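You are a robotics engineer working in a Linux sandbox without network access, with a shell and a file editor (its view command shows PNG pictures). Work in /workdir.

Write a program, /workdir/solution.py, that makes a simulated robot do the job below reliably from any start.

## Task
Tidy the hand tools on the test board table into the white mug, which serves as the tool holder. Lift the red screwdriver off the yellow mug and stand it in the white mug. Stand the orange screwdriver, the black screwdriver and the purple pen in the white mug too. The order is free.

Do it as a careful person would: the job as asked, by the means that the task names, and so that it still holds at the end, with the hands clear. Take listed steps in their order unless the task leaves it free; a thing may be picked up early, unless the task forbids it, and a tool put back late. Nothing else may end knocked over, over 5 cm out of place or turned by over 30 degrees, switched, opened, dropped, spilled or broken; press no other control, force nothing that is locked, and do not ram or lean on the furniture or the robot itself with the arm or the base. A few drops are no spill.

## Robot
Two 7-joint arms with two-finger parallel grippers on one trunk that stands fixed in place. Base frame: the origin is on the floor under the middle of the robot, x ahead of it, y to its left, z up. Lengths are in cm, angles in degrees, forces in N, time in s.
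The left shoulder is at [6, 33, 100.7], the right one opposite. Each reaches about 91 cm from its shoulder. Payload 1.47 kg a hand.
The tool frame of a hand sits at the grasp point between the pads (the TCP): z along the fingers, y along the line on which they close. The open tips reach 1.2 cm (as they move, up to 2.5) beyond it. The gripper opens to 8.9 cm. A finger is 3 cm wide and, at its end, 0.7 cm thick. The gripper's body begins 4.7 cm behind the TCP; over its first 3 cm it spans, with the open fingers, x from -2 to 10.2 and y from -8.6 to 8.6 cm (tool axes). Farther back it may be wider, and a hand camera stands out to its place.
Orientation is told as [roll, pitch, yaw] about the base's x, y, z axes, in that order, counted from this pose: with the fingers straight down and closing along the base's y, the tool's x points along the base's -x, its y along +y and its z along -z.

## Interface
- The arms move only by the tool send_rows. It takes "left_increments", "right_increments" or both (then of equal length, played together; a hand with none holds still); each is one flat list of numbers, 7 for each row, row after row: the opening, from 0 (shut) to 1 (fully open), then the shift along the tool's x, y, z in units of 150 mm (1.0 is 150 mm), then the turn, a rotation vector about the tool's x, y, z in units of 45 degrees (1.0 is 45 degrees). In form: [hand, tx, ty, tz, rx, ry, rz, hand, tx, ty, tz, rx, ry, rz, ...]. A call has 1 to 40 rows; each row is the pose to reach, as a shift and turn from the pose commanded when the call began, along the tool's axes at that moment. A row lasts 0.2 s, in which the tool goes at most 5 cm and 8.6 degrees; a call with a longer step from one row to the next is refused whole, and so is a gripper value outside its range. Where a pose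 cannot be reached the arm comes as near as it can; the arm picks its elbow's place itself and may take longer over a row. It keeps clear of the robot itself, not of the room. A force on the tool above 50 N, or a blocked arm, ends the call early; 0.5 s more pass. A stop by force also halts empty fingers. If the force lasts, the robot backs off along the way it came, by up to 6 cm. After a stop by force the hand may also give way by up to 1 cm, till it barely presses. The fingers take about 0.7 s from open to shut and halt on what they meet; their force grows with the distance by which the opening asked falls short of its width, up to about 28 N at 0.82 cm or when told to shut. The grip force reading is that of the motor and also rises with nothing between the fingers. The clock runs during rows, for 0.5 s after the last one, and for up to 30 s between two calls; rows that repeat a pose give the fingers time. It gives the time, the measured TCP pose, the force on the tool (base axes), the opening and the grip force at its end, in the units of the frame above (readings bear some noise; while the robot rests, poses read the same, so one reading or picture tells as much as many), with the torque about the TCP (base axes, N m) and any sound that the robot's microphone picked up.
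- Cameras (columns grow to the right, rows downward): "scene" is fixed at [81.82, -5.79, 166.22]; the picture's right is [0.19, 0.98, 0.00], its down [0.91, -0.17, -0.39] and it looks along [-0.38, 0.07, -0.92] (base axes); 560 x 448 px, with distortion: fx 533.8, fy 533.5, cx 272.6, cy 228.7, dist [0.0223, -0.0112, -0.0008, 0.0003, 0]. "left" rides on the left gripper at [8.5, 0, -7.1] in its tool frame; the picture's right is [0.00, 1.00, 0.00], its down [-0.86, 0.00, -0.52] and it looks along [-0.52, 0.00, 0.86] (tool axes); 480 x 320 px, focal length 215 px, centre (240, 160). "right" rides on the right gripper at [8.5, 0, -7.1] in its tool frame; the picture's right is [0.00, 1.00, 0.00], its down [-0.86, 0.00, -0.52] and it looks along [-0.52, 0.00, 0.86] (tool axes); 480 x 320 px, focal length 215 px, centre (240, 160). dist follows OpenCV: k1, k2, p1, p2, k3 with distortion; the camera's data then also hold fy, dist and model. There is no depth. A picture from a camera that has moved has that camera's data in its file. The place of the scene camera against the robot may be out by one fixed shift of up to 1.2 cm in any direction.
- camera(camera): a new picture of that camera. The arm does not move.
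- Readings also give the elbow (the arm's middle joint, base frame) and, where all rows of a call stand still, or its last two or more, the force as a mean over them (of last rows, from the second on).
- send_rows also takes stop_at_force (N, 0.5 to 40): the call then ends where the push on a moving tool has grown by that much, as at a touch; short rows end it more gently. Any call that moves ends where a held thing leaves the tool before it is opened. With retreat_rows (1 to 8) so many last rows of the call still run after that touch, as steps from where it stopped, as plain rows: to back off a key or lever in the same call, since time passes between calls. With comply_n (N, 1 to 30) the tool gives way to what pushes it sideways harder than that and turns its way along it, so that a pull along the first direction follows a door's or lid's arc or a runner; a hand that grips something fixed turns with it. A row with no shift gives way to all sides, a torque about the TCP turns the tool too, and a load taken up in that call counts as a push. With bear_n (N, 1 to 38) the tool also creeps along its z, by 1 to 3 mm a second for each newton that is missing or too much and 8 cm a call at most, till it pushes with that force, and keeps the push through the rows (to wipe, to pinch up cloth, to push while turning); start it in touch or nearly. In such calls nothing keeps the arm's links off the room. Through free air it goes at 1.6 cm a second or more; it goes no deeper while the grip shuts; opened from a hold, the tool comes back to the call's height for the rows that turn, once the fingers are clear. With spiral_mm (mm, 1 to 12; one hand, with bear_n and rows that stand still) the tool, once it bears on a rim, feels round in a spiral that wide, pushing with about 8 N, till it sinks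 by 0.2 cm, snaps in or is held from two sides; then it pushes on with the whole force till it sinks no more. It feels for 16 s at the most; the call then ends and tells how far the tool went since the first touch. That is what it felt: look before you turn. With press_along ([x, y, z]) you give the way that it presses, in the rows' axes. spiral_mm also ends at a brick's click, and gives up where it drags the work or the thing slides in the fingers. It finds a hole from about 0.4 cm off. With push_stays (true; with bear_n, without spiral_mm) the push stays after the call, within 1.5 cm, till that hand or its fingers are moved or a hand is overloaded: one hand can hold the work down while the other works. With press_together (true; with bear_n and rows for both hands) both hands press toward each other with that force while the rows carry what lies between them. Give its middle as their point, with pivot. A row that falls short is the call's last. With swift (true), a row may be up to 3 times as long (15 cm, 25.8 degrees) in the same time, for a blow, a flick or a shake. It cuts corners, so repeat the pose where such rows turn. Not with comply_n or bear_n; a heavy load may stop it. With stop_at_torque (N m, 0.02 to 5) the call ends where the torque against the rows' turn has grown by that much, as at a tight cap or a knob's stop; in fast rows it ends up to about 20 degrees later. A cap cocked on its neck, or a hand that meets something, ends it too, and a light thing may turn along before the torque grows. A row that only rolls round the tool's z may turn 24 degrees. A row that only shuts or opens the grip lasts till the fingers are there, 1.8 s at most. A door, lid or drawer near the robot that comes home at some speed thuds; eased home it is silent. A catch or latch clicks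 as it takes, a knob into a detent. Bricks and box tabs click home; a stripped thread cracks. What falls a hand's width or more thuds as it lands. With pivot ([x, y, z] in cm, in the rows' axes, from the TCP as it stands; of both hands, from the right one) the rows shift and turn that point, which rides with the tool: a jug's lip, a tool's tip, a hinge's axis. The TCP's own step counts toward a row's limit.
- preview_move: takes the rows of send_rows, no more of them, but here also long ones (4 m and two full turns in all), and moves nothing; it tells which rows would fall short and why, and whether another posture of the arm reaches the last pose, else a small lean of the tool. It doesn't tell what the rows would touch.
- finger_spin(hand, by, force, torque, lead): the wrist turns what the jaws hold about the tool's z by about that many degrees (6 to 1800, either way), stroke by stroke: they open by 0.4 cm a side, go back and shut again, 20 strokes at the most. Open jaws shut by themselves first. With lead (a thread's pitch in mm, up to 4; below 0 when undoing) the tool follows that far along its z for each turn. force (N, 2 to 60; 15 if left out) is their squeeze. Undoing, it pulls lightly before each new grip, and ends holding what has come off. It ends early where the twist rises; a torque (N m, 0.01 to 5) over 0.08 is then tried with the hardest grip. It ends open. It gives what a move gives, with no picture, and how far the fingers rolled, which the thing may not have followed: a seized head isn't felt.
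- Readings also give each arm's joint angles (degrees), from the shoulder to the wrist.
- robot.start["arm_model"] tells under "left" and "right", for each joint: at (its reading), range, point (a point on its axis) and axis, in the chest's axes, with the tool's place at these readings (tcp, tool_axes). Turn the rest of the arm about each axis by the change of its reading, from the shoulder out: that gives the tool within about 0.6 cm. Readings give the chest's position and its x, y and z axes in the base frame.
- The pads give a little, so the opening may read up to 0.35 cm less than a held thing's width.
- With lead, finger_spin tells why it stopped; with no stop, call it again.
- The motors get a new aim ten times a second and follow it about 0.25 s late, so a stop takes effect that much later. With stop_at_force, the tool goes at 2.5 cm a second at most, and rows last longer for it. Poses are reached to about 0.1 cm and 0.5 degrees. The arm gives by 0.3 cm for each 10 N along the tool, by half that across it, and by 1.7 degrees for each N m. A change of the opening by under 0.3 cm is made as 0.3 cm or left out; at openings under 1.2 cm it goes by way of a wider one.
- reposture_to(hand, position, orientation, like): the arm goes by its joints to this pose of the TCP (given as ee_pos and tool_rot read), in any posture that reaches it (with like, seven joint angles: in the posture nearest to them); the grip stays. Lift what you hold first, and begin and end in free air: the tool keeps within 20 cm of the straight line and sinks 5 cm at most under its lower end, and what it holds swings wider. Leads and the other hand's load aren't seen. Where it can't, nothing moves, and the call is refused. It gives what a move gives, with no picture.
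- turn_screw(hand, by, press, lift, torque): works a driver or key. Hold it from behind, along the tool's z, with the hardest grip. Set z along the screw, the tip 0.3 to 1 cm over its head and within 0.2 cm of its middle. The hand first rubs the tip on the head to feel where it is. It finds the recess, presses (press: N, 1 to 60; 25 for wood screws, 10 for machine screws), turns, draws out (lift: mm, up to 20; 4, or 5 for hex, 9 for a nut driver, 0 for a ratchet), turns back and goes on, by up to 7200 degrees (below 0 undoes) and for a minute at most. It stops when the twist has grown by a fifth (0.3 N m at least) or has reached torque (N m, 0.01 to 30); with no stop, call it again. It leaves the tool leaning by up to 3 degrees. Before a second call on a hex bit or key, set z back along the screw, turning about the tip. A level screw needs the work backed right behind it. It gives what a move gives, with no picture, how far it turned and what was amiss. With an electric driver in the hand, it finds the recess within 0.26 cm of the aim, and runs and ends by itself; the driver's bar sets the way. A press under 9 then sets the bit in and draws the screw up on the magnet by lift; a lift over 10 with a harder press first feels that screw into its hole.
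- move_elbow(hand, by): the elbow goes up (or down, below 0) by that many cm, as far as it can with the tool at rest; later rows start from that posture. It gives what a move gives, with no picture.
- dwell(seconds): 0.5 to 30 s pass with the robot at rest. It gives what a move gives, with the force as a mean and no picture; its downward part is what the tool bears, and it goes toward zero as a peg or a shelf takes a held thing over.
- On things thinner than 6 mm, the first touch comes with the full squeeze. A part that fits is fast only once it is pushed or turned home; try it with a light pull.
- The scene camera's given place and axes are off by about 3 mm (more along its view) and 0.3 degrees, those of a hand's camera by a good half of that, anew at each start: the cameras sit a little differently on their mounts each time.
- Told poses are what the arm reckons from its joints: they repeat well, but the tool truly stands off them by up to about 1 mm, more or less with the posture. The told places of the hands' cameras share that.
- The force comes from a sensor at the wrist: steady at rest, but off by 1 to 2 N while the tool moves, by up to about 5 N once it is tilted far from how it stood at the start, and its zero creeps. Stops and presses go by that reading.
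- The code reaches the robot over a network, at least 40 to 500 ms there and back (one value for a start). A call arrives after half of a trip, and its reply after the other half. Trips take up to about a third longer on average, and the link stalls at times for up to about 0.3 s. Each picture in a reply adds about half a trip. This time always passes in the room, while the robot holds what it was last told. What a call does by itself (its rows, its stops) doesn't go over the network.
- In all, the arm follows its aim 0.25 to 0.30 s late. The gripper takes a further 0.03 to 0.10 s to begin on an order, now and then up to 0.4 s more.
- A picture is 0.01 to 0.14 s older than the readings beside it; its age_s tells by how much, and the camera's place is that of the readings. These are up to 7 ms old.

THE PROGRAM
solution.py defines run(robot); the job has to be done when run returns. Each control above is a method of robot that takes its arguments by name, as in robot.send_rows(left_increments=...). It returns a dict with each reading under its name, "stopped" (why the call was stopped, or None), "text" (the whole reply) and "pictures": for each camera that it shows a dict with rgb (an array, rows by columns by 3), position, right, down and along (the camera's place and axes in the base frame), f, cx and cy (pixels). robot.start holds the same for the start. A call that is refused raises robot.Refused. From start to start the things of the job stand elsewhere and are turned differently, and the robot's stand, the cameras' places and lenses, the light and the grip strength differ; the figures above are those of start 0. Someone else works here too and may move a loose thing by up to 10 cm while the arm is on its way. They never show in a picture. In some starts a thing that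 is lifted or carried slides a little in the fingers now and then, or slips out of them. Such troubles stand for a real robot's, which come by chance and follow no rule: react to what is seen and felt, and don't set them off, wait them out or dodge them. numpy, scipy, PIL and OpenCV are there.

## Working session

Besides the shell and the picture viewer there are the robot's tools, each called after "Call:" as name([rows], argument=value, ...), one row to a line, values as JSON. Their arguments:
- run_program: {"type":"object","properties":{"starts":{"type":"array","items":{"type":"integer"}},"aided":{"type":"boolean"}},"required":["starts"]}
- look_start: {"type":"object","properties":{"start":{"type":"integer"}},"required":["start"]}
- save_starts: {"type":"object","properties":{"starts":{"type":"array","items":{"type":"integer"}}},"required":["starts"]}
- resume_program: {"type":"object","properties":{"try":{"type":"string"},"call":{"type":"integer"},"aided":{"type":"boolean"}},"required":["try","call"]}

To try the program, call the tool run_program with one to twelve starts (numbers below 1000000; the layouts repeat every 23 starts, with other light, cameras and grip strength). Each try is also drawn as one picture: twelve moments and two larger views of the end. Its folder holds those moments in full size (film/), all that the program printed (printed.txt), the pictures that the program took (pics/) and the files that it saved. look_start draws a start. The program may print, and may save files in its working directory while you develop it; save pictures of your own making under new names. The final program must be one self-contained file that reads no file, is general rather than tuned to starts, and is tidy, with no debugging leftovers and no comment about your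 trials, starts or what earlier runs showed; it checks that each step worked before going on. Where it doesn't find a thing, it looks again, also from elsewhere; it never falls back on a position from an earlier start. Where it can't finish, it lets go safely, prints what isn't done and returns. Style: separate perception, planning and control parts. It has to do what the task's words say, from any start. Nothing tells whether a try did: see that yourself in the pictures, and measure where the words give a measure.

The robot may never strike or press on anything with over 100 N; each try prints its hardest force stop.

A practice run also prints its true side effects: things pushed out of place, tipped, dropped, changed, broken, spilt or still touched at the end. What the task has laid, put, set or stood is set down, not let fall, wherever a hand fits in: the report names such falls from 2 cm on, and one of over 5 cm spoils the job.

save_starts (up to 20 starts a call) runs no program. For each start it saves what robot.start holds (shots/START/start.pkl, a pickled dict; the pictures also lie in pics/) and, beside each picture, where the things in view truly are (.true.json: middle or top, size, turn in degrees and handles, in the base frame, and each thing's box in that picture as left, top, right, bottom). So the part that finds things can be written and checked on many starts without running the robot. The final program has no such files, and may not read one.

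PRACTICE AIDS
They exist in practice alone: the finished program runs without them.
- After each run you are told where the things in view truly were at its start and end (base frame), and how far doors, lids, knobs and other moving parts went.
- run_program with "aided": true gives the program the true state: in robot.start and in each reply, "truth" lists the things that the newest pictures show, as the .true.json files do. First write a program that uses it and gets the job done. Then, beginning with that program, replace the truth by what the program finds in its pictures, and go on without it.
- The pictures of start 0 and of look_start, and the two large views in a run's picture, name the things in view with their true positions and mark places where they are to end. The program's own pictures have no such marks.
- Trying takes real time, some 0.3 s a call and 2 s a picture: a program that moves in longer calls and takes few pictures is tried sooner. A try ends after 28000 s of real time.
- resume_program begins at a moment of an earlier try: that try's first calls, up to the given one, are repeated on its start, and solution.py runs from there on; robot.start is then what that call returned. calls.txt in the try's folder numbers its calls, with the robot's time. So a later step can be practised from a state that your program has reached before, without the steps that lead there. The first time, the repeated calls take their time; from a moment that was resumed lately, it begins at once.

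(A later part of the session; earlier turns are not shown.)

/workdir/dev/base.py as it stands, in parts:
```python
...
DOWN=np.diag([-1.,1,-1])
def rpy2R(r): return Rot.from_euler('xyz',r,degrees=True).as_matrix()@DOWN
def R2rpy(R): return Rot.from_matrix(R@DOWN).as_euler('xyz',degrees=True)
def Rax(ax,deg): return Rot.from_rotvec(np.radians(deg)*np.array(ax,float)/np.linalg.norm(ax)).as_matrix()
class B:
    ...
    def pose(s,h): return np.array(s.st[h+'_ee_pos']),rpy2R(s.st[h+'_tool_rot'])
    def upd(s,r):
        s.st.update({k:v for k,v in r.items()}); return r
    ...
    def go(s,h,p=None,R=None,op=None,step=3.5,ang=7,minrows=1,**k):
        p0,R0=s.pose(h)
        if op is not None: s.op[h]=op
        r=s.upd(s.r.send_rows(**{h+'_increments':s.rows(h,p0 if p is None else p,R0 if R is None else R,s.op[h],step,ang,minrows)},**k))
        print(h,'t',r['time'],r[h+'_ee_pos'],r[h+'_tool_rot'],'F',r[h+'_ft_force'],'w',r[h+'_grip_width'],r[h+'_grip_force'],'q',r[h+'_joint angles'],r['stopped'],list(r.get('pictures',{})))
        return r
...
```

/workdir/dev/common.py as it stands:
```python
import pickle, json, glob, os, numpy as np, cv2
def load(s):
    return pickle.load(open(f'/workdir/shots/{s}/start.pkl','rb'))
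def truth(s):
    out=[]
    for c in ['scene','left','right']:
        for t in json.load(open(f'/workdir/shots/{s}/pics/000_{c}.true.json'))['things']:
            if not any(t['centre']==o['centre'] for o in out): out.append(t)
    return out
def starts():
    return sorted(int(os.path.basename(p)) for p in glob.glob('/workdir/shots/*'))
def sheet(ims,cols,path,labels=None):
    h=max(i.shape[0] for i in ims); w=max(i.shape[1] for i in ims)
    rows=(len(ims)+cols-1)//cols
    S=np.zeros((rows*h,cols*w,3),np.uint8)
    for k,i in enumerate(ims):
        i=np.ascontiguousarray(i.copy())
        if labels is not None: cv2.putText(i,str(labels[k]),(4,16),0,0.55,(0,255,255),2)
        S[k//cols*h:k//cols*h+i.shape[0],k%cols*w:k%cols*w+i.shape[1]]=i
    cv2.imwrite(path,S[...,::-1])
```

Call:
run_program(starts=[15])

```text
start 15: the program ran to its end; ended at 34 s after 32 calls; force stops 0; side effects: none; picture: runs/003_start15/film.png
truly, at the start (base frame, cm): terminal screwdriver middle [57.3, 6.1, 82.7], turned 0.0 degrees; mug middle [81.0, 5.7, 78.5], turned -100.0 degrees; terminal screwdriver middle [69.2, -0.7, 73.9], turned 83.0 degrees; terminal screwdriver middle [44.5, -8.9, 73.9], turned 86.0 degrees; pen middle [57.5, -19.2, 73.4], turned 168.0 degrees; door entry panel middle [66.7, 21.2, 86.6], turned -88.0 degrees; mug middle [57.2, 8.0, 77.6], turned 90.0 degrees
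truly, at the end (base frame, cm): terminal screwdriver middle [57.3, 6.1, 82.7], turned 0.0 degrees; mug middle [81.0, 5.7, 78.5], turned -100.0 degrees; terminal screwdriver middle [69.2, -0.7, 73.9], turned 83.0 degrees; terminal screwdriver middle [44.5, -8.9, 73.9], turned 86.0 degrees; pen middle [57.5, -19.2, 73.4], turned 168.0 degrees; door entry panel middle [66.7, 21.2, 86.6], turned -88.0 degrees; mug middle [57.2, 8.0, 77.6], turned 90.0 degrees
ints allow a turn about the tool's z of", 'chest position', 'chest axes', 'pictures'])
left t 5.5 [39.97, 0.06, 115.41] [-2.5, -57.1, -85.2] F [-0.9, -0.2, -0.8] w 8.88 0.2 q [156.9, -115.3, -33.2, 125.5, -85.0, 92.8, -175.2] None []
right t 6.9 [40.0, -13.98, 108.01] [0.0, -0.1, 0.0] F [0.1, -0.1, -0.2] w 8.88 0.0 q [83.7, -25.7, -43.0, 115.4, -17.3, 84.2, -134.6] None []
right t 8.9 [40.0, -13.98, 108.02] [0.0, -0.1, 0.0] F [0.1, -0.1, -0.1] w 4.45 0.1 q [83.7, -25.7, -43.0, 115.4, -17.3, 84.2, -134.6] None []
right t 10.6 [40.05, -14.05, 108.02] [0.0, -0.1, 0.0] F [0.1, -0.1, -0.1] w 2.64 0.2 q [83.6, -25.6, -43.1, 115.3, -17.3, 84.2, -134.7] None []
right t 12.6 [39.92, -14.06, 107.93] [0.0, 0.6, 0.0] F [0.1, 0.0, -0.1] w 0.0 21.1 q [83.8, -25.4, -43.4, 115.1, -16.8, 84.6, -135.0] None []
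right t 16.2 [40.07, -13.89, 107.93] [-0.3, 0.1, 89.9] F [0.0, -0.2, 0.3] w 8.88 0.1 q [160.6, -93.2, -33.7, 106.7, -72.1, 144.4, -175.3] None []
right t 17.7 [40.0, -14.0, 108.05] [0.1, -0.3, 89.8] F [0.0, -0.2, 0.0] w 4.49 0.1 q [160.4, -93.2, -33.6, 106.5, -71.6, 144.1, -175.1] None []
right t 19.1 [40.0, -14.0, 108.05] [0.1, 0.4, 90.3] F [-0.1, 0.0, -0.2] w 2.68 0.1 q [160.5, -92.8, -33.9, 106.1, -71.5, 144.5, -175.6] None []
right t 20.6 [39.92, -14.07, 107.94] [0.0, -0.4, 89.9] F [0.1, 0.1, 0.0] w 0.0 22.6 q [160.1, -93.5, -33.6, 107.0, -71.5, 144.0, -175.1] None []
right t 22.7 [40.09, -14.01, 108.05] [-0.3, 0.0, 44.9] F [-0.1, -0.1, 0.0] w 1.79 0.1 q [155.5, -89.5, -37.8, 106.9, -69.0, 139.1, -132.7] None []
{'stopped': None, 'text': 'right hand would fall short: row 2 (row 2: joint 1 at its end (1 is at the shoulder); short by 54.0 cm and 0.0 degrees; no clear posture reaches the last pose from here)', 'right hand would fall short': 'row 2 (row 2: joint 1 at its end (1 is at the shoulder); short by 54.0 cm and 0.0 degrees; no clear posture reaches the last pose from here)', 'pictures': {}}
left t 26.4 [34.95, 25.06, 115.04] [-0.2, 0.0, -0.1] F [0.1, 0.0, -0.3] w 8.88 0.0 q [119.2, -70.1, -36.4, 109.4, -44.1, 126.7, -105.3] None []
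right t 28.9 [38.04, -9.98, 111.98] [-0.1, -34.9, 0.1] F [0.6, 0.3, 0.5] w 8.88 0.0 q [151.1, -79.0, -37.1, 127.8, -84.5, 130.0, -86.9] None []
right t 30.8 [37.99, -9.98, 112.09] [0.3, -34.9, -40.3] F [0.5, 0.1, 0.2] w 8.88 0.0 q [156.8, -60.1, -50.8, 109.9, -73.7, 136.7, -49.9] None []
right t 33.8 [37.98, -10.06, 111.95] [0.1, -34.8, 40.0] F [0.8, -0.1, 0.8] w 8.88 0.1 q [146.3, -96.8, -30.6, 133.9, -83.5, 118.0, -128.1] None []
```

```bash
cd /workdir; ls runs/003_start15 runs/003_start15/*/ | tr '\n' ' '; head -30 runs/003_start15/printed.txt | cut -c1-900; head -5 runs/003_start15/calls.txt | cut -c1-300; cd dev; python3 -c "
from common import *
fs=sorted(glob.glob('../runs/003_start15/**/cap_*.pkl',recursive=True))
ims=[list(pickle.load(open(f,'rb'))['pictures'].values())[0]['rgb'] for f in fs]
sheet(ims,4,'../v/a.png',[os.path.basename(f) for f in fs])
"
```

```text
runs/003_start15: calls.txt cap_00_left.pkl cap_01_right.pkl cap_02_left.pkl cap_03_right.pkl cap_04_left.pkl cap_05_right.pkl cap_06_left.pkl cap_07_right.pkl cap_08_left.pkl cap_09_left.pkl cap_10_left.pkl cap_11_left.pkl cap_12_left.pkl cap_13_right.pkl cap_14_right.pkl cap_15_right.pkl film film.png pics printed.txt solution.py  runs/003_start15/film/: 00_0s.png 01_6s.png 02_6s.png 03_11s.png 04_16s.png 05_16s.png 06_23s.png 07_23s.png 08_29s.png 09_34s.png 10_34s.png 11_34s.png  runs/003_start15/pics/: 000_left.json 000_left.png 000_right.json 000_right.png 000_scene.json 000_scene.png 005_left.json 005_left.png 006_right.json 006_right.png 008_left.json 008_left.png 009_right.json 009_right.png 012_left.json 012_left.png 013_right.json 013_right.png 015_left.json 015_left.png 016_right.json 016_right.png 019_left.json 019_left.png 021_left.json 021_left.png 023_left.json 023_left.png 025_left.json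 025_left.png 028_left.json 028_left.png 033_right.json 033_right.png 035_right.json 035_right.png 037_right.json 037_right.png ['Refused', 'start']
right t 1.0 [40.05, -14.01, 108.03] [-0.1, -0.1, -0.1] F [0.1, -0.5, 0.1] w 8.88 0.0 q [83.7, -25.5, -43.1, 115.3, -17.3, 84.2, -134.6] None []
time: 1.0
left_ee_pos: [42.18, 19.05, 106.04]
left_tool_rot: [0.0, 0.0, 0.0]
left_ft_force: [0.1, -0.2, 0.1]
left_wrist_torque: [0.04, 0.01, 0.0]
left_grip_width: 8.88
left_grip_force: 0.0
left_joint angles: [38.6, -18.5, -14.8, 119.6, -4.8, 78.3, -154.5]
left_elbow: [3.39, 36.8, 130.09]
right_ee_pos: [40.05, -14.01, 108.03]
right_tool_rot: [-0.1, -0.1, -0.1]
right_ft_force: [0.1, -0.5, 0.1]
right_wrist_torque: [0.07, 0.0, -0.01]
right_grip_width: 8.88
right_grip_force: 0.0
right_joint angles: [83.7, -25.5, -43.1, 115.3, -17.3, 84.2, -134.6]
right_elbow: [8.59, -42.51, 128.81]
right joints allow a turn about the tool's z of: [330.0, -90.0]
chest position: [-0.01, 0.0, 100.69]
chest axes: [[1.0, 0.0, 0.0], [0.0, 1.0, 0.0], [0.0, 0.0, 1.0]]
dict_keys(['stopped', 'text', 'time', 'left_ee_pos', 'left_tool_rot', 'left_ft_force', 'left_wrist_torque', 'left_grip_width', 'left_grip_force', 'left_joint angles', 'left_elbow', 'right_ee_pos', 'right_tool_rot', 'right_ft_force', 'right_wrist_torque', 'right_grip_width', 'right_grip_force', 'right_joint angles', 'right_elbow', "right joints allow a turn about the tool's z of", 'chest position', 'chest axes', 'pictures'])
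left t 5.5 [39.97, 0.06, 115.41] [-2.5, -57.1, -85.2] F [-0.9, -0.2, -0.8] w 8.88 0.2 q [156.9, -115.3, -33.2, 125.5, -85.0, 92.8, -175.2] None []
right t 6.9 [40.0, -13.98, 108.01] [0.0, -0.1, 0.0] F [0.1, -0.1, -0.2] w 8.88 0.0 q [83.7, -25.7, -43.0, 115.4, -17.3, 84.2, -134.6] None []
right t 8.9 [40.0, -13.98, 108.02] [0.0, -0.1, 0.0] F [0.1, -0.1, -0.1] w 4.45 0.1 q [83.7, -25.7, -43.0, 115.4, -17.3, 84.2, -134.6] None []
right t 10.6 [40.05, -14.05, 108.02] [0.0, -0.1, 0.0] F [0.1, -0.1, -0.1] w 2.64 0.2 q [83.6, -25.6, -43.1, 115.3, -17.3, 84.2, -134.7] None []
right t 12.6 [39.92, -14.06, 107.93] [0.0, 0.6, 0.0] F [0.1, 0.0, -0.1] w 0.0 21.1 q [83.8, -25.4, -43.4, 115.1, -16.8, 84.6, -135.0] None []
right t 16.2 [40.07, -13.89, 107.93] [-0.3, 0.1, 89.9] F [0.0, -0.2, 0.3] w 8.88 0.1 q [160.6, -93.2, -33.7, 106.7, -72.1, 144.4, -175.3] None []
right t 17.7 [40.0, -14.0, 108.05] [0.1, -0.3, 89.8] F [0.0, -0.2, 0.0] w 4.49 0.1 q [160.4, -93.2, -33.6, 106.5, -71.6, 144.1, -175.1] None []
1 1.0 s send_rows
2 5.5 s send_rows
3 6.9 s send_rows
4 7.0 s camera
5 7.0 s camera
```

View /workdir/v/a.png

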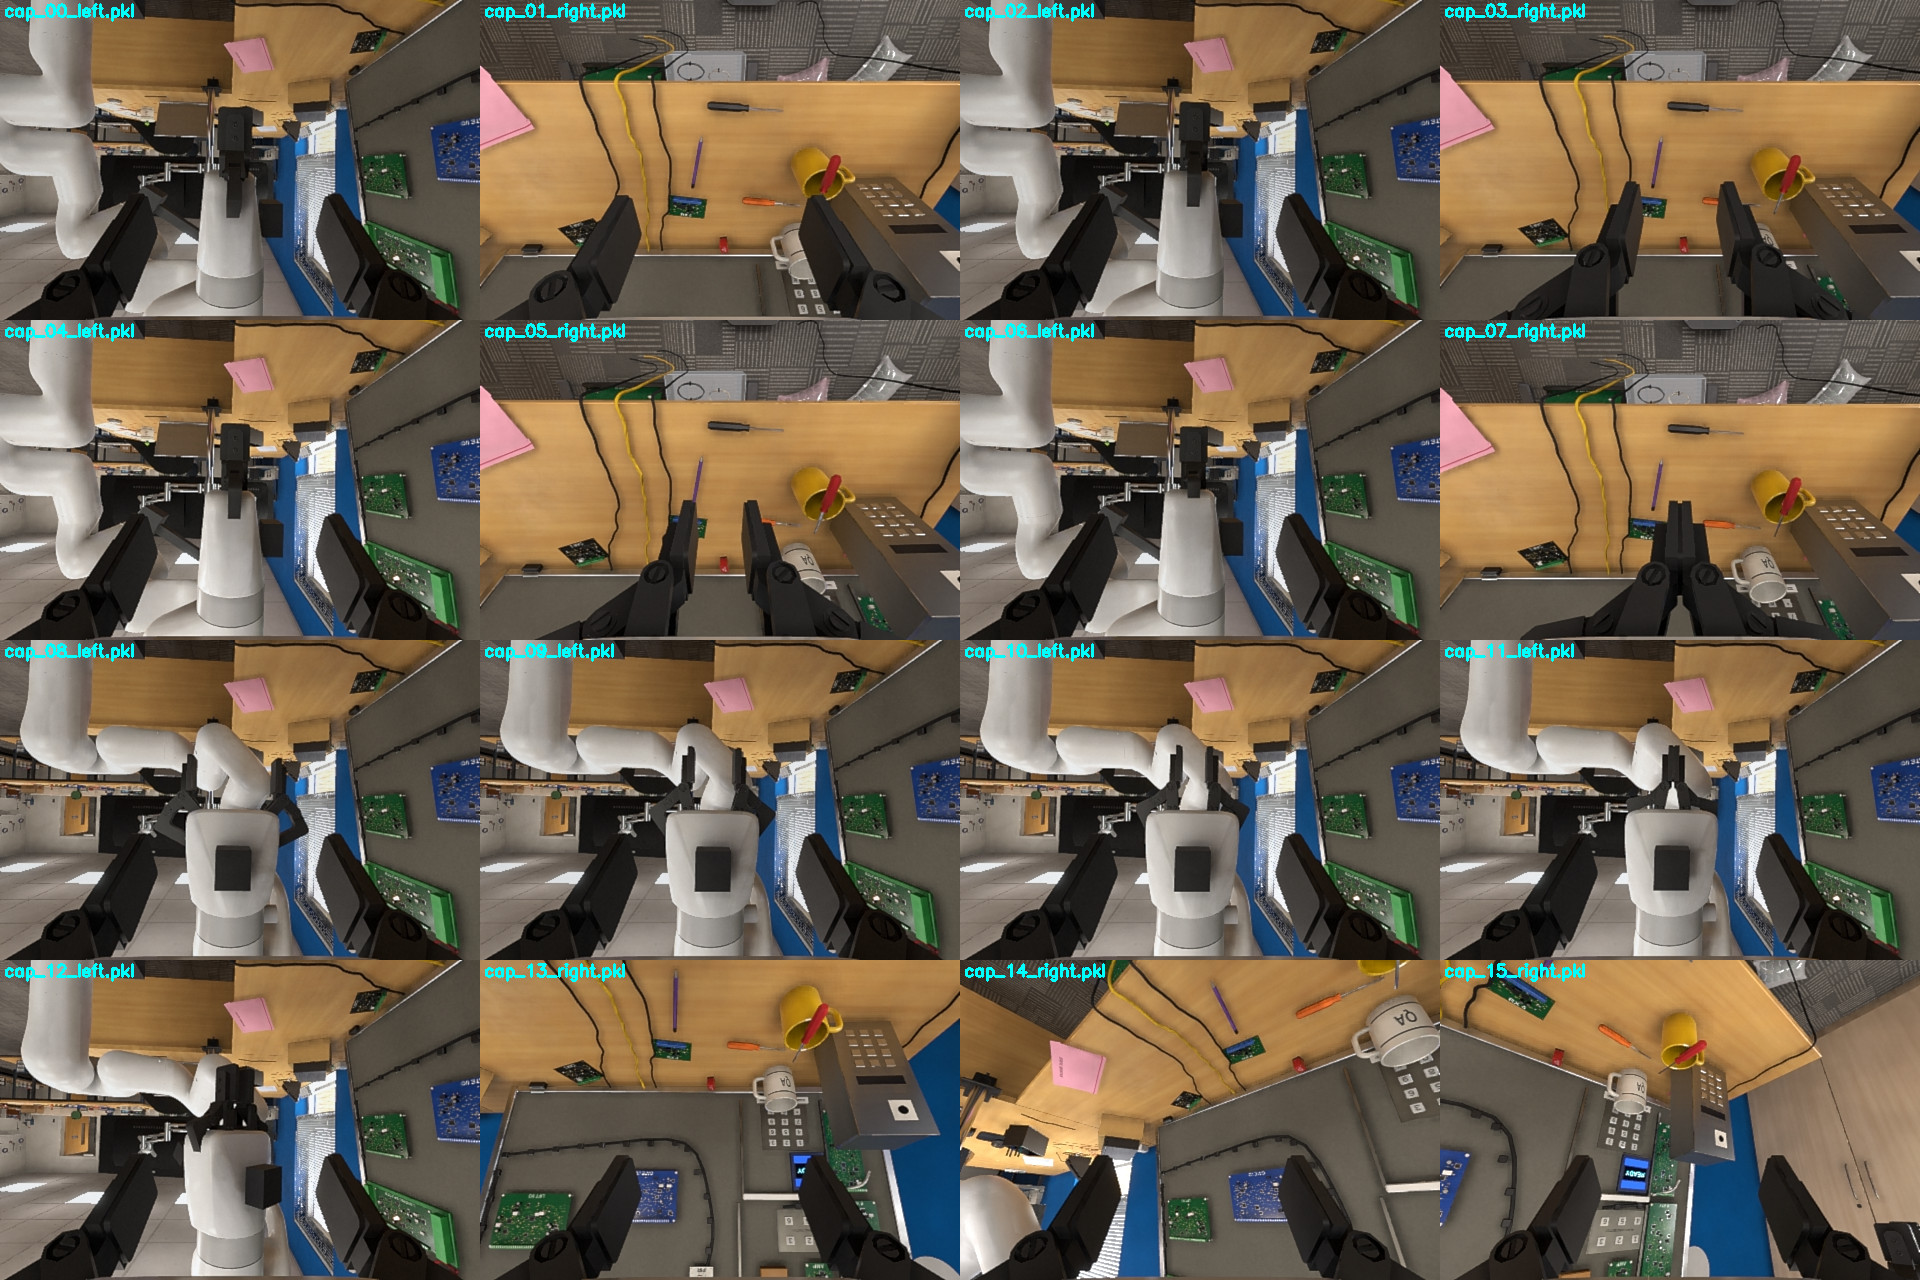

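View /workdir/runs/003_start15/film.png

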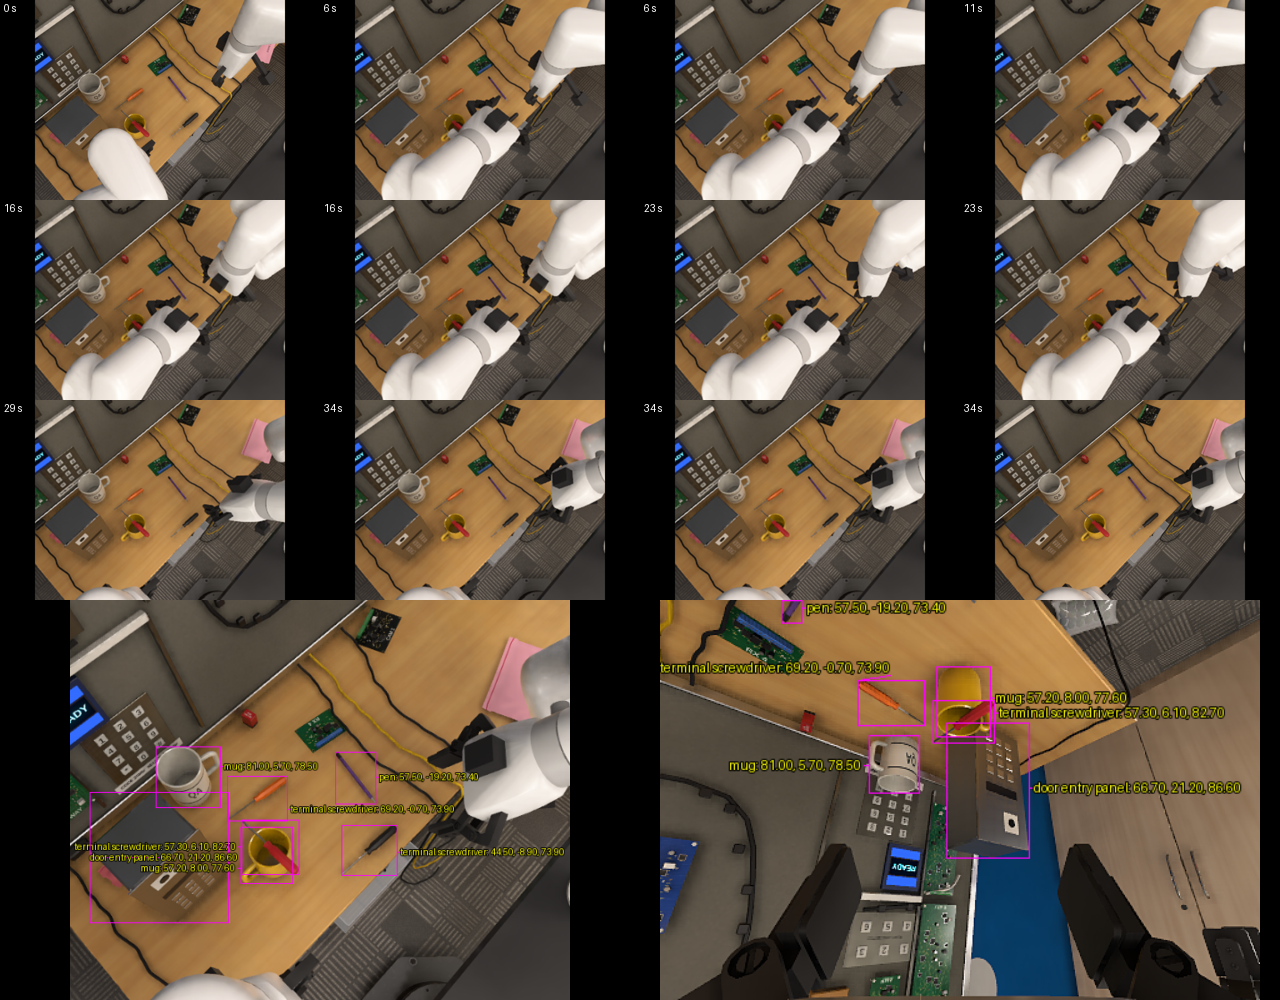

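```bash
cd /workdir/dev; cat > rect.py <<'E'
from common import *
from base import *
def proj(p,X):
    d=X-p['position']; z=d@p['along']
    return np.stack([p['cx']+p['f']*(d@p['right'])/z,p['cy']+p['f']*(d@p['down'])/z],-1)
def rect(p,o,u,v,ur,vr,s=20,gam=0.6):
    U,V=np.meshgrid(np.arange(ur[0],ur[1],1/s),np.arange(vr[0],vr[1],1/s))
    px=proj(p,o+U[...,None]*u+V[...,None]*v).astype(np.float32)
    im=cv2.remap(p['rgb'],px[...,0],px[...,1],cv2.INTER_CUBIC)
    im=(255*(im/255.)**gam).astype(np.uint8)
    for a in range(int(ur[0]),int(ur[1])):
        for b in range(int(vr[0]),int(vr[1])):
            c=(255,0,0) if a%5==0 and b%5==0 else (0,255,0)
            cv2.circle(im,(int((a-ur[0])*s),int((b-vr[0])*s)),3 if a==b==0 else 1,c,-1)
    return im
if __name__=='__main__':
    ims=[]
    for n,ax,off in((0,0,0),(6,0,0),(9,1,0),(10,1,0),(11,1,0),(8,1,0)):
        r=pickle.load(open(glob.glob(f'../runs/003_start15/cap_{n:02d}*')[0],'rb'))
        R=rpy2R(r['right_tool_rot']); o=np.array(r['right_ee_pos'])
        ims.append(rect(r['pictures']['left'],o,R[:,ax],R[:,2],(-11,13),(-22,5),25))
    sheet(ims,3,'../v/a.png')
E
python3 rect.py
```

```text
Traceback (most recent call last):
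  File "/workdir/dev/rect.py", line 20, in <module>
    R=rpy2R(r['right_tool_rot']); o=np.array(r['right_ee_pos'])
            ~^^^^^^^^^^^^^^^^^^
KeyError: 'right_tool_rot'
```

View /workdir/v/a.png

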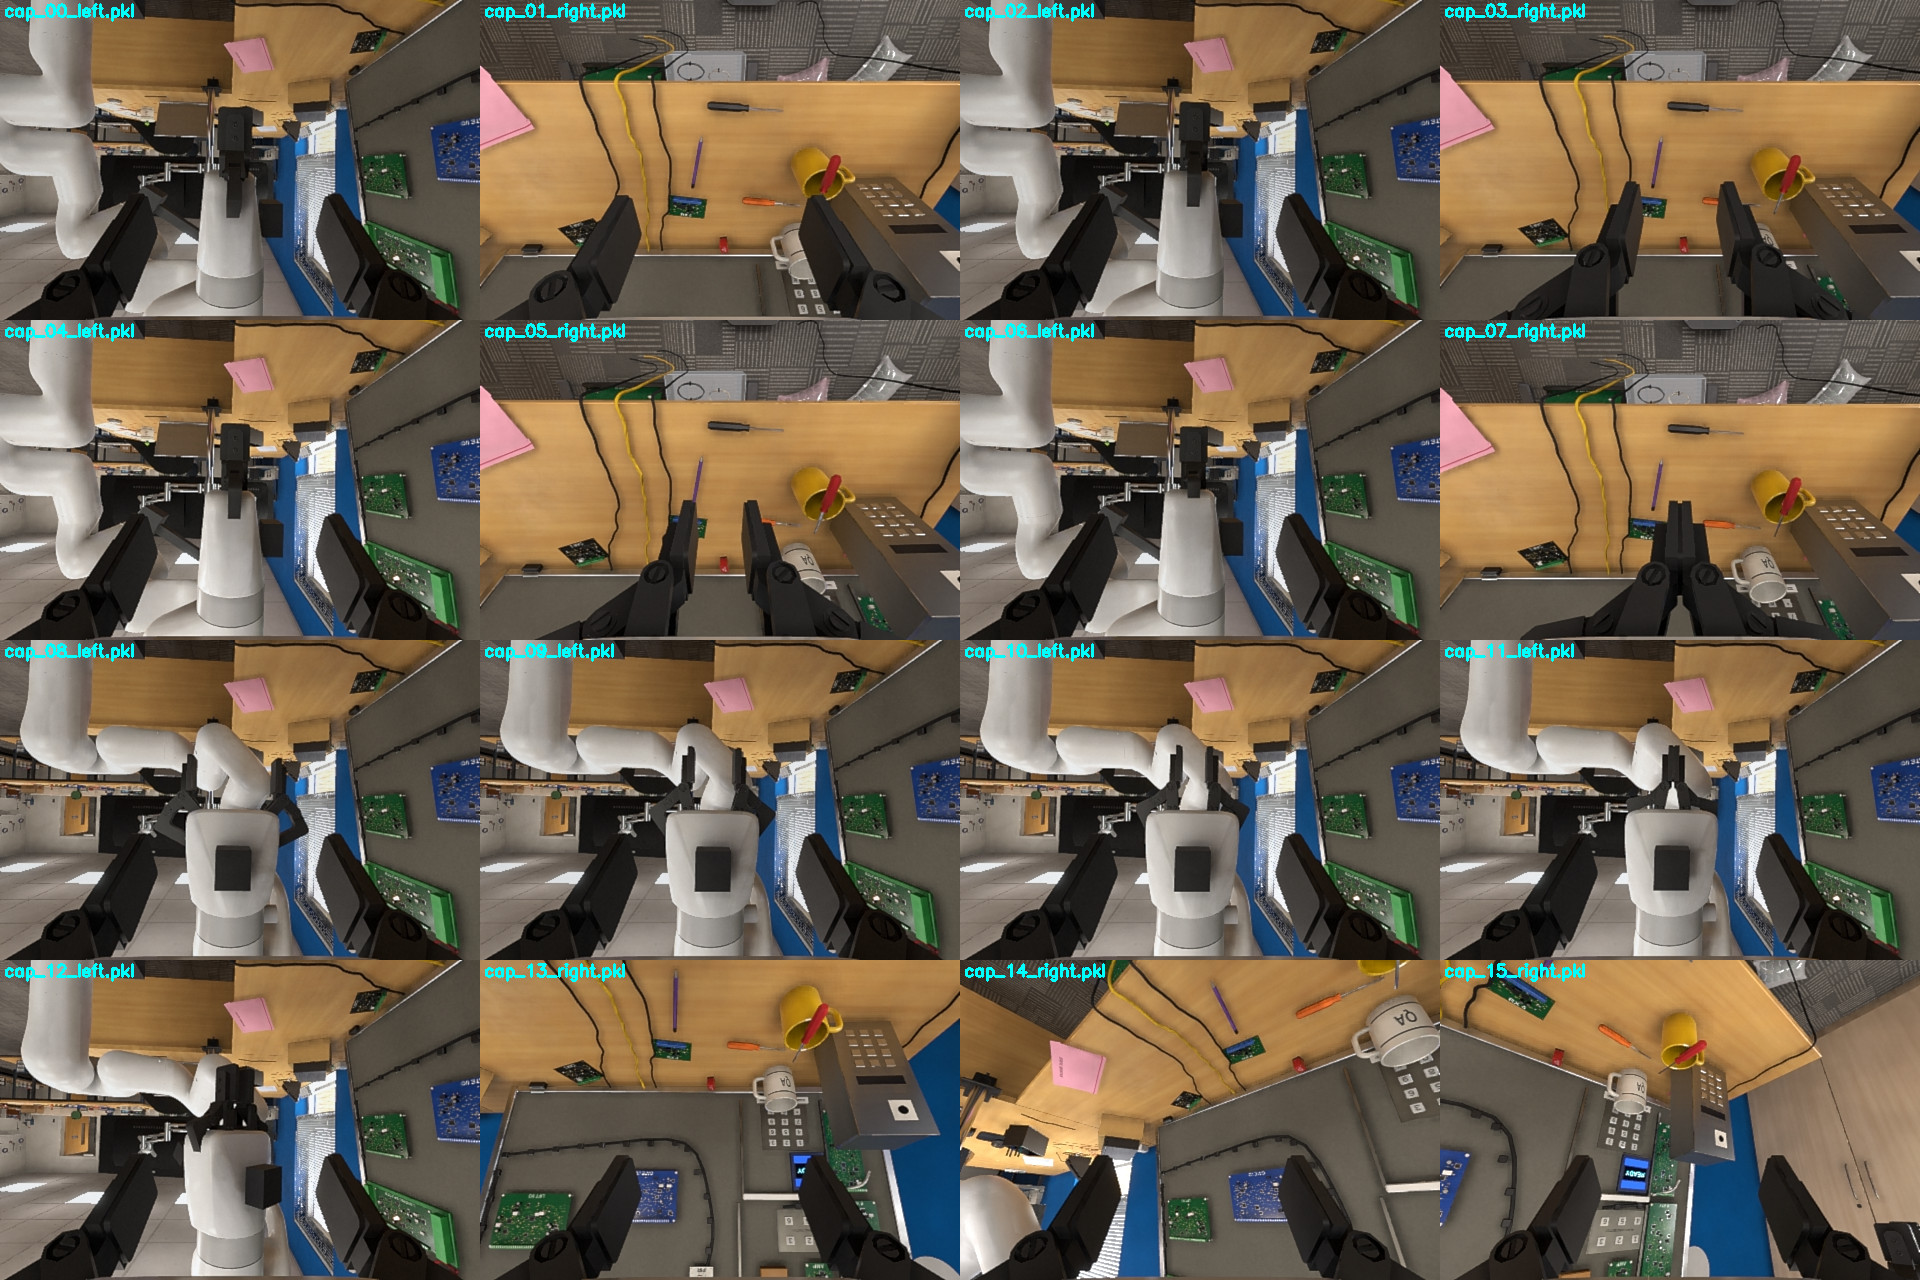

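```bash
cd /workdir/dev; python3 - <<'E'
from rect import *
ims=[]
for n,ax,o,rp in((0,0,[40,-13.98,108.01],[0,-.1,0]),(6,0,[39.92,-14.06,107.93],[0,.6,0]),(10,1,[40,-14,108.05],[.1,.4,90.3]),(8,1,[40.07,-13.89,107.93],[-.3,.1,89.9])):
    r=pickle.load(open(glob.glob(f'../runs/003_start15/cap_{n:02d}*')[0],'rb'))
    R=rpy2R(rp); o=np.array(o)
    ims.append(rect(r['pictures']['left'],o,R[:,ax],R[:,2],(-10,13) if ax==0 else (-10,10),(-22,5),21))
print(r.keys(), r['text'])
cv2.imwrite('../v/c.png',np.hstack(ims)[...,::-1])
E
```

```text
dict_keys(['stopped', 'text', 'taken', 'pictures']) taken
```

View /workdir/v/c.png

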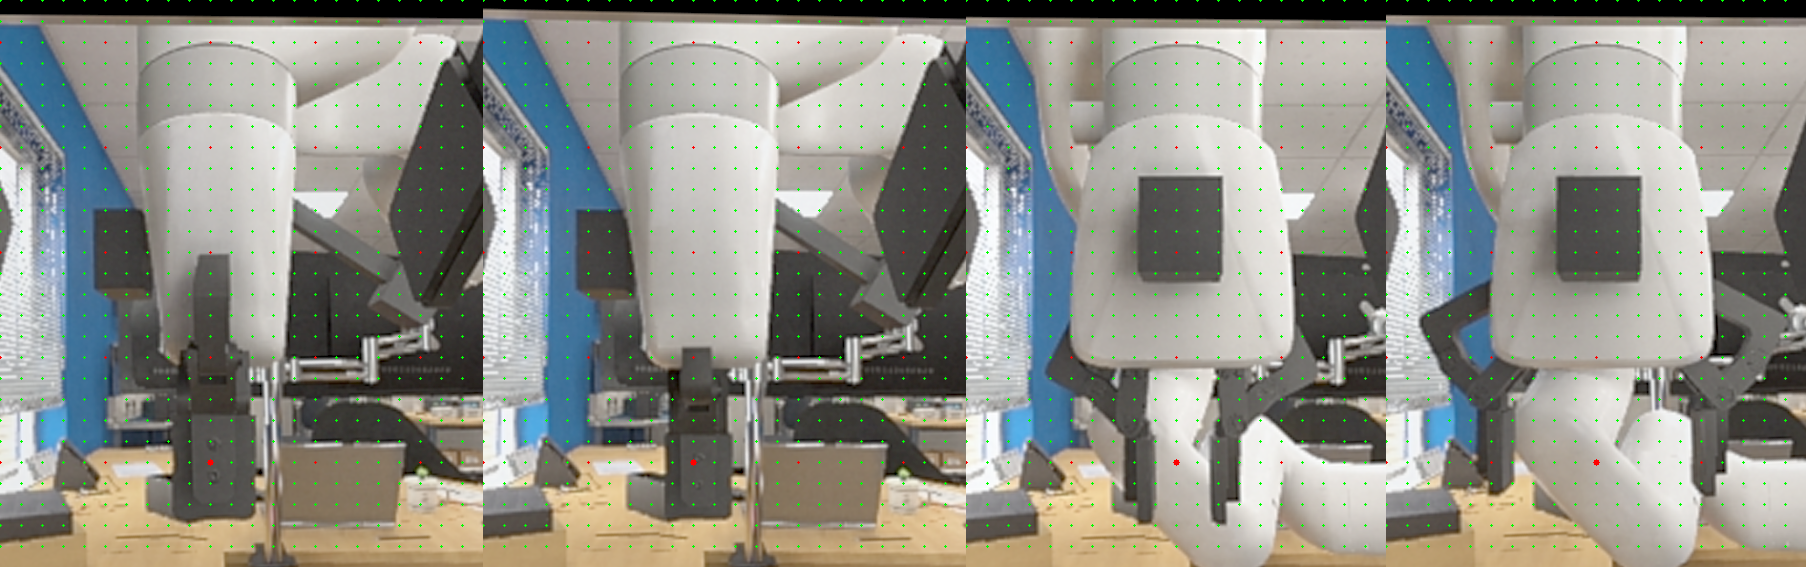

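```bash
cd /workdir; cat > dev/kin0.py <<'E'
class Kin:
    def __init__(s,m,chest,axes):
        A=np.array(axes,float).T
        s.at=np.radians(m['at']); s.lo,s.hi=np.radians(np.array(m['range'])).T
        s.pt=np.array(m['point'])@A.T+chest; s.ax=np.array(m['axis'])@A.T; s.ax/=np.linalg.norm(s.ax,axis=1)[:,None]
        s.tcp=A@np.array(m['tcp'])+chest; s.R=Rot.from_matrix(A@np.array(m['tool_axes']).T).as_matrix()
    def fk(s,q):
        R=np.eye(3); t=np.zeros(3); P=[];X=[]
        for i in range(7):
            P.append(R@s.pt[i]+t); X.append(R@s.ax[i])
            Q=Rot.from_rotvec(s.ax[i]*(q[i]-s.at[i])).as_matrix()
            t=t+R@(s.pt[i]-Q@s.pt[i]); R=R@Q
        return R@s.tcp+t,R@s.R,np.array(P),np.array(X)
    def ik(s,p,R,q,n=60,W=np.ones(7)):
        q=np.array(q,float)
        for i in range(n):
            p0,R0,P,X=s.fk(q)
            e=np.r_[(p-p0)/30,Rot.from_matrix(R@R0.T).as_rotvec()]
            if np.abs(e).max()<1e-4: break
            J=np.r_[np.cross(X,p0-P).T/30,X.T]
            d=W*(J.T@np.linalg.solve(J*W@J.T+1e-3*np.eye(6),e))
            q=np.clip(q+d/max(1,np.abs(d).max()/0.3),s.lo,s.hi)
        return q,np.abs(e).max()
E
cat dev/base.py dev/kin0.py > solution.py; cat >> solution.py <<'E'
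def grip(az,a): return Rax([0,0,1],az)@Rax([0,1,0],-a)@np.diag([1.,-1,-1])
def run(robot):
    b=B(robot); h='right'
    K=Kin(robot.start['arm_model'][h],np.array(robot.start['chest position']),robot.start['chest axes'])
    def rep(p,R,like):
        q,e=K.ik(np.array(p,float),R,np.radians(like))
        try:
            t=b.st['time']
            r=b.upd(robot.reposture_to(hand=h,position=list(map(float,p)),orientation=R2rpy(R).tolist(),like=np.degrees(q).tolist()))
            print('REP',round(r['time']-t,1),np.degrees(q).round(1),round(e,4),'->',r[h+'_joint angles'],r[h+'_ee_pos'],r['stopped'],[ (k,v) for k,v in r.items() if k not in robot.start])
        except robot.Refused as x: print('REFUSED',x)
    b.go('left',[25,40,115],DOWN)
    rep([45,-20,100],grip(0,0),[40,0,0,110,0,70,30])
    log=[]
    rng=np.random.default_rng(0)
    for i in range(14):
        p=np.array([45,-20,102])+rng.uniform(-1,1,3)*[14,14,6]; R=grip(rng.uniform(-50,90),rng.uniform(-30,45))
        a=(b.pose(h),b.st[h+'_joint angles'])
        b.go(h,p,R)
        log.append((a,(p,R),b.st[h+'_joint angles'],b.pose(h)))
    pickle.dump((robot.start['arm_model'],robot.start['chest position'],log),open('iklog.pkl','wb'))
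    rep([50,-22,95],grip(0,0),[40,0,0,110,0,70,30])
    rep([50,-22,95],grip(0,0),[0,20,50,110,0,70,30])
    rep([50,-22,95],grip(0,0),[40,0,0,110,0,70,30])
    rep([52,-22,95],grip(0,0),b.st[h+'_joint angles'])
    rep([52,-22,90],grip(0,45),b.st[h+'_joint angles'])
    rep([50,-13,82],grip(0,45),b.st[h+'_joint angles'])
    for a,op in((45,0.45),(45,0.3),(45,0.2),(45,0.05),(30,0.3),(0,0.3),(0,0.05),(0,0.45)):
        b.go(h,[53,-11,77.5],grip(0,a),op,minrows=4)
        b.go(h,[53,-11,74],grip(0,a),step=0.2,stop_at_force=3)
        r=b.upd(robot.dwell(seconds=0.5)); print('  dwell',r[h+'_ee_pos'],r[h+'_ft_force'],r[h+'_wrist_torque'],'pred',73+2.5*np.cos(np.radians(a))+1.5*np.sin(np.radians(a)))
        b.go(h,[53,-11,78],grip(0,a))
    rep([50,-13,95],grip(0,0),b.st[h+'_joint angles'])
    rep([50,-13,74.5],grip(0,0),b.st[h+'_joint angles'])
E
```

```text
(no output)
```

Call:
run_program(starts=[15])

```text
start 15: the program ran to its end; ended at 103 s after 56 calls; force stops 1, the hardest at 110 N; side effects: none; picture: runs/004_start15/film.png
truly, at the start (base frame, cm): terminal screwdriver middle [57.3, 6.1, 82.7], turned 0.0 degrees; mug middle [81.0, 5.7, 78.5], turned -100.0 degrees; terminal screwdriver middle [69.2, -0.7, 73.9], turned 83.0 degrees; terminal screwdriver middle [44.5, -8.9, 73.9], turned 86.0 degrees; pen middle [57.5, -19.2, 73.4], turned 168.0 degrees; door entry panel middle [66.7, 21.2, 86.6], turned -88.0 degrees; mug middle [57.2, 8.0, 77.6], turned 90.0 degrees
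truly, at the end (base frame, cm): terminal screwdriver middle [57.3, 6.1, 82.7], turned 0.0 degrees; mug middle [81.0, 5.7, 78.5], turned -100.0 degrees; terminal screwdriver middle [69.2, -0.7, 73.9], turned 83.0 degrees; terminal screwdriver middle [44.5, -8.9, 73.9], turned 86.0 degrees; pen middle [57.5, -19.2, 73.4], turned 168.0 degrees; mug middle [57.2, 8.0, 77.6], turned 90.0 degrees; circuit board middle [71.4, -22.6, 73.6], turned 81.0 degrees; test board lead middle [47.2, -28.3, 46.4]; relay middle [84.4, -12.7, 74.7], turned 10.0 degrees; test board lead middle [47.5, -34.5, 46.7]; door entry panel middle [66.7, 21.2, 86.6], turned -88.0 degrees; test board lead middle [47.8, -41.8, 47.1]; system test board hash key middle [89.3, 6.6, 82.1], slid to -0.0 (shut 0.0, open 0.2)
truly, parts that move: system test board three key slides from 0 (shut) to 2 (open) mm: -0 at the start, -0 to -0 on the way, -0 at the end; system test board six key slides from 0 (shut) to 2 (open) mm: -0 at the start, -0 to -0 on the way, -0 at the end; system test board hash key slides from 0 (shut) to 2 (open) mm: -0 at the start, -0 to -0 on the way, -0 at the end; system test board nine key slides from 0 (shut) to 2 (open) mm: -0 at the start, -0 to -0 on the way, -0 at the end; system test board zero key slides from 0 (shut) to 2 (open) mm: -0 at the start, -0 to -0 on the way, -0 at the end; system test board eight key slides from 0 (shut) to 2 (open) mm: -0 at the start, -0 to -0 on the way, -0 at the end
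7.1, 22.6] None []
right t 85.2 [53.1, -11.06, 75.52] [-0.1, -0.2, 180.0] F [0.1, -0.1, 0.1] w 2.68 0.0 q [-132.2, -30.9, 156.6, 116.3, 20.3, 36.8, 10.9] stopped in row 12 (right hand): the force on the tool changed by as much as was asked; the commanded pose now lies on the row's line, as far along as the tool got []
  dwell [53.11, -11.06, 75.53] [0.0, 0.0, 0.2] [0.0, 0.0, 0.0] pred 75.5
right t 87.1 [52.87, -10.88, 77.97] [0.2, 0.2, -179.9] F [0.1, 0.2, -0.2] w 2.68 0.1 q [-128.1, -28.1, 152.3, 116.8, 19.7, 39.5, 11.6] None []
right t 88.5 [53.01, -11.05, 77.55] [-0.2, -0.2, 180.0] F [0.2, -0.3, 0.0] w 0.33 0.1 q [-128.8, -28.8, 152.8, 116.4, 20.7, 39.5, 10.6] None []
right t 91.6 [53.07, -11.08, 75.48] [-0.1, -0.1, 180.0] F [0.2, -0.3, 0.0] w 0.36 0.1 q [-129.3, -31.6, 153.6, 116.3, 23.0, 37.2, 9.0] stopped in row 13 (right hand): the force on the tool changed by as much as was asked; the commanded pose now lies on the row's line, as far along as the tool got []
  dwell [53.07, -11.06, 75.48] [0.2, -0.3, 0.2] [0.03, 0.03, 0.0] pred 75.5
right t 93.4 [52.97, -11.0, 77.98] [0.2, 0.2, -180.0] F [0.4, -0.3, -0.1] w 0.33 0.1 q [-126.8, -28.5, 150.9, 116.6, 20.9, 39.7, 10.7] None []
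right t 94.8 [52.98, -11.01, 77.56] [0.2, 0.2, -180.0] F [0.2, -0.3, 0.0] w 4.04 0.1 q [-127.0, -29.1, 151.1, 116.6, 21.4, 39.3, 10.4] None []
right t 97.9 [53.05, -10.95, 75.42] [-0.1, -0.1, 180.0] F [0.0, -0.1, 0.4] w 4.04 0.0 q [-128.0, -32.1, 152.3, 116.1, 24.3, 37.4, 8.3] stopped in row 13 (right hand): the force on the tool changed by as much as was asked; the commanded pose now lies on the row's line, as far along as the tool got []
  dwell [53.06, -10.95, 75.43] [0.2, -0.3, 0.2] [0.05, 0.03, 0.0] pred 75.5
right t 99.9 [52.99, -11.0, 78.03] [0.2, 0.2, 180.0] F [0.2, -0.3, -0.3] w 4.04 0.2 q [-125.5, -28.9, 149.4, 116.5, 22.0, 40.2, 10.0] None []
REP 1.3 [-114.9   -4.7  138.3  115.6    3.6   60.9   21.7] 0.0 -> [-110.7, -4.8, 133.9, 115.9, 4.1, 60.7, 21.4] [49.98, -13.03, 95.03] None []
REP 1.6 [-120.3  -30.3  145.4  124.1   30.7   34.1    2.8] 0.0 -> [-116.0, -31.2, 140.8, 122.5, 32.9, 37.9, 1.1] [50.07, -12.46, 75.44] stopped (right hand): the force on the tool passed its limit at 110 N (the readings are from after the stop); the commanded pose is now the measured one [('stops so far', '1, the hardest at 110 N'), ('stopped (right hand)', 'the force on the tool passed its limit at 110 N (the readings are from after the stop); the commanded pose is now the measured one')]
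```

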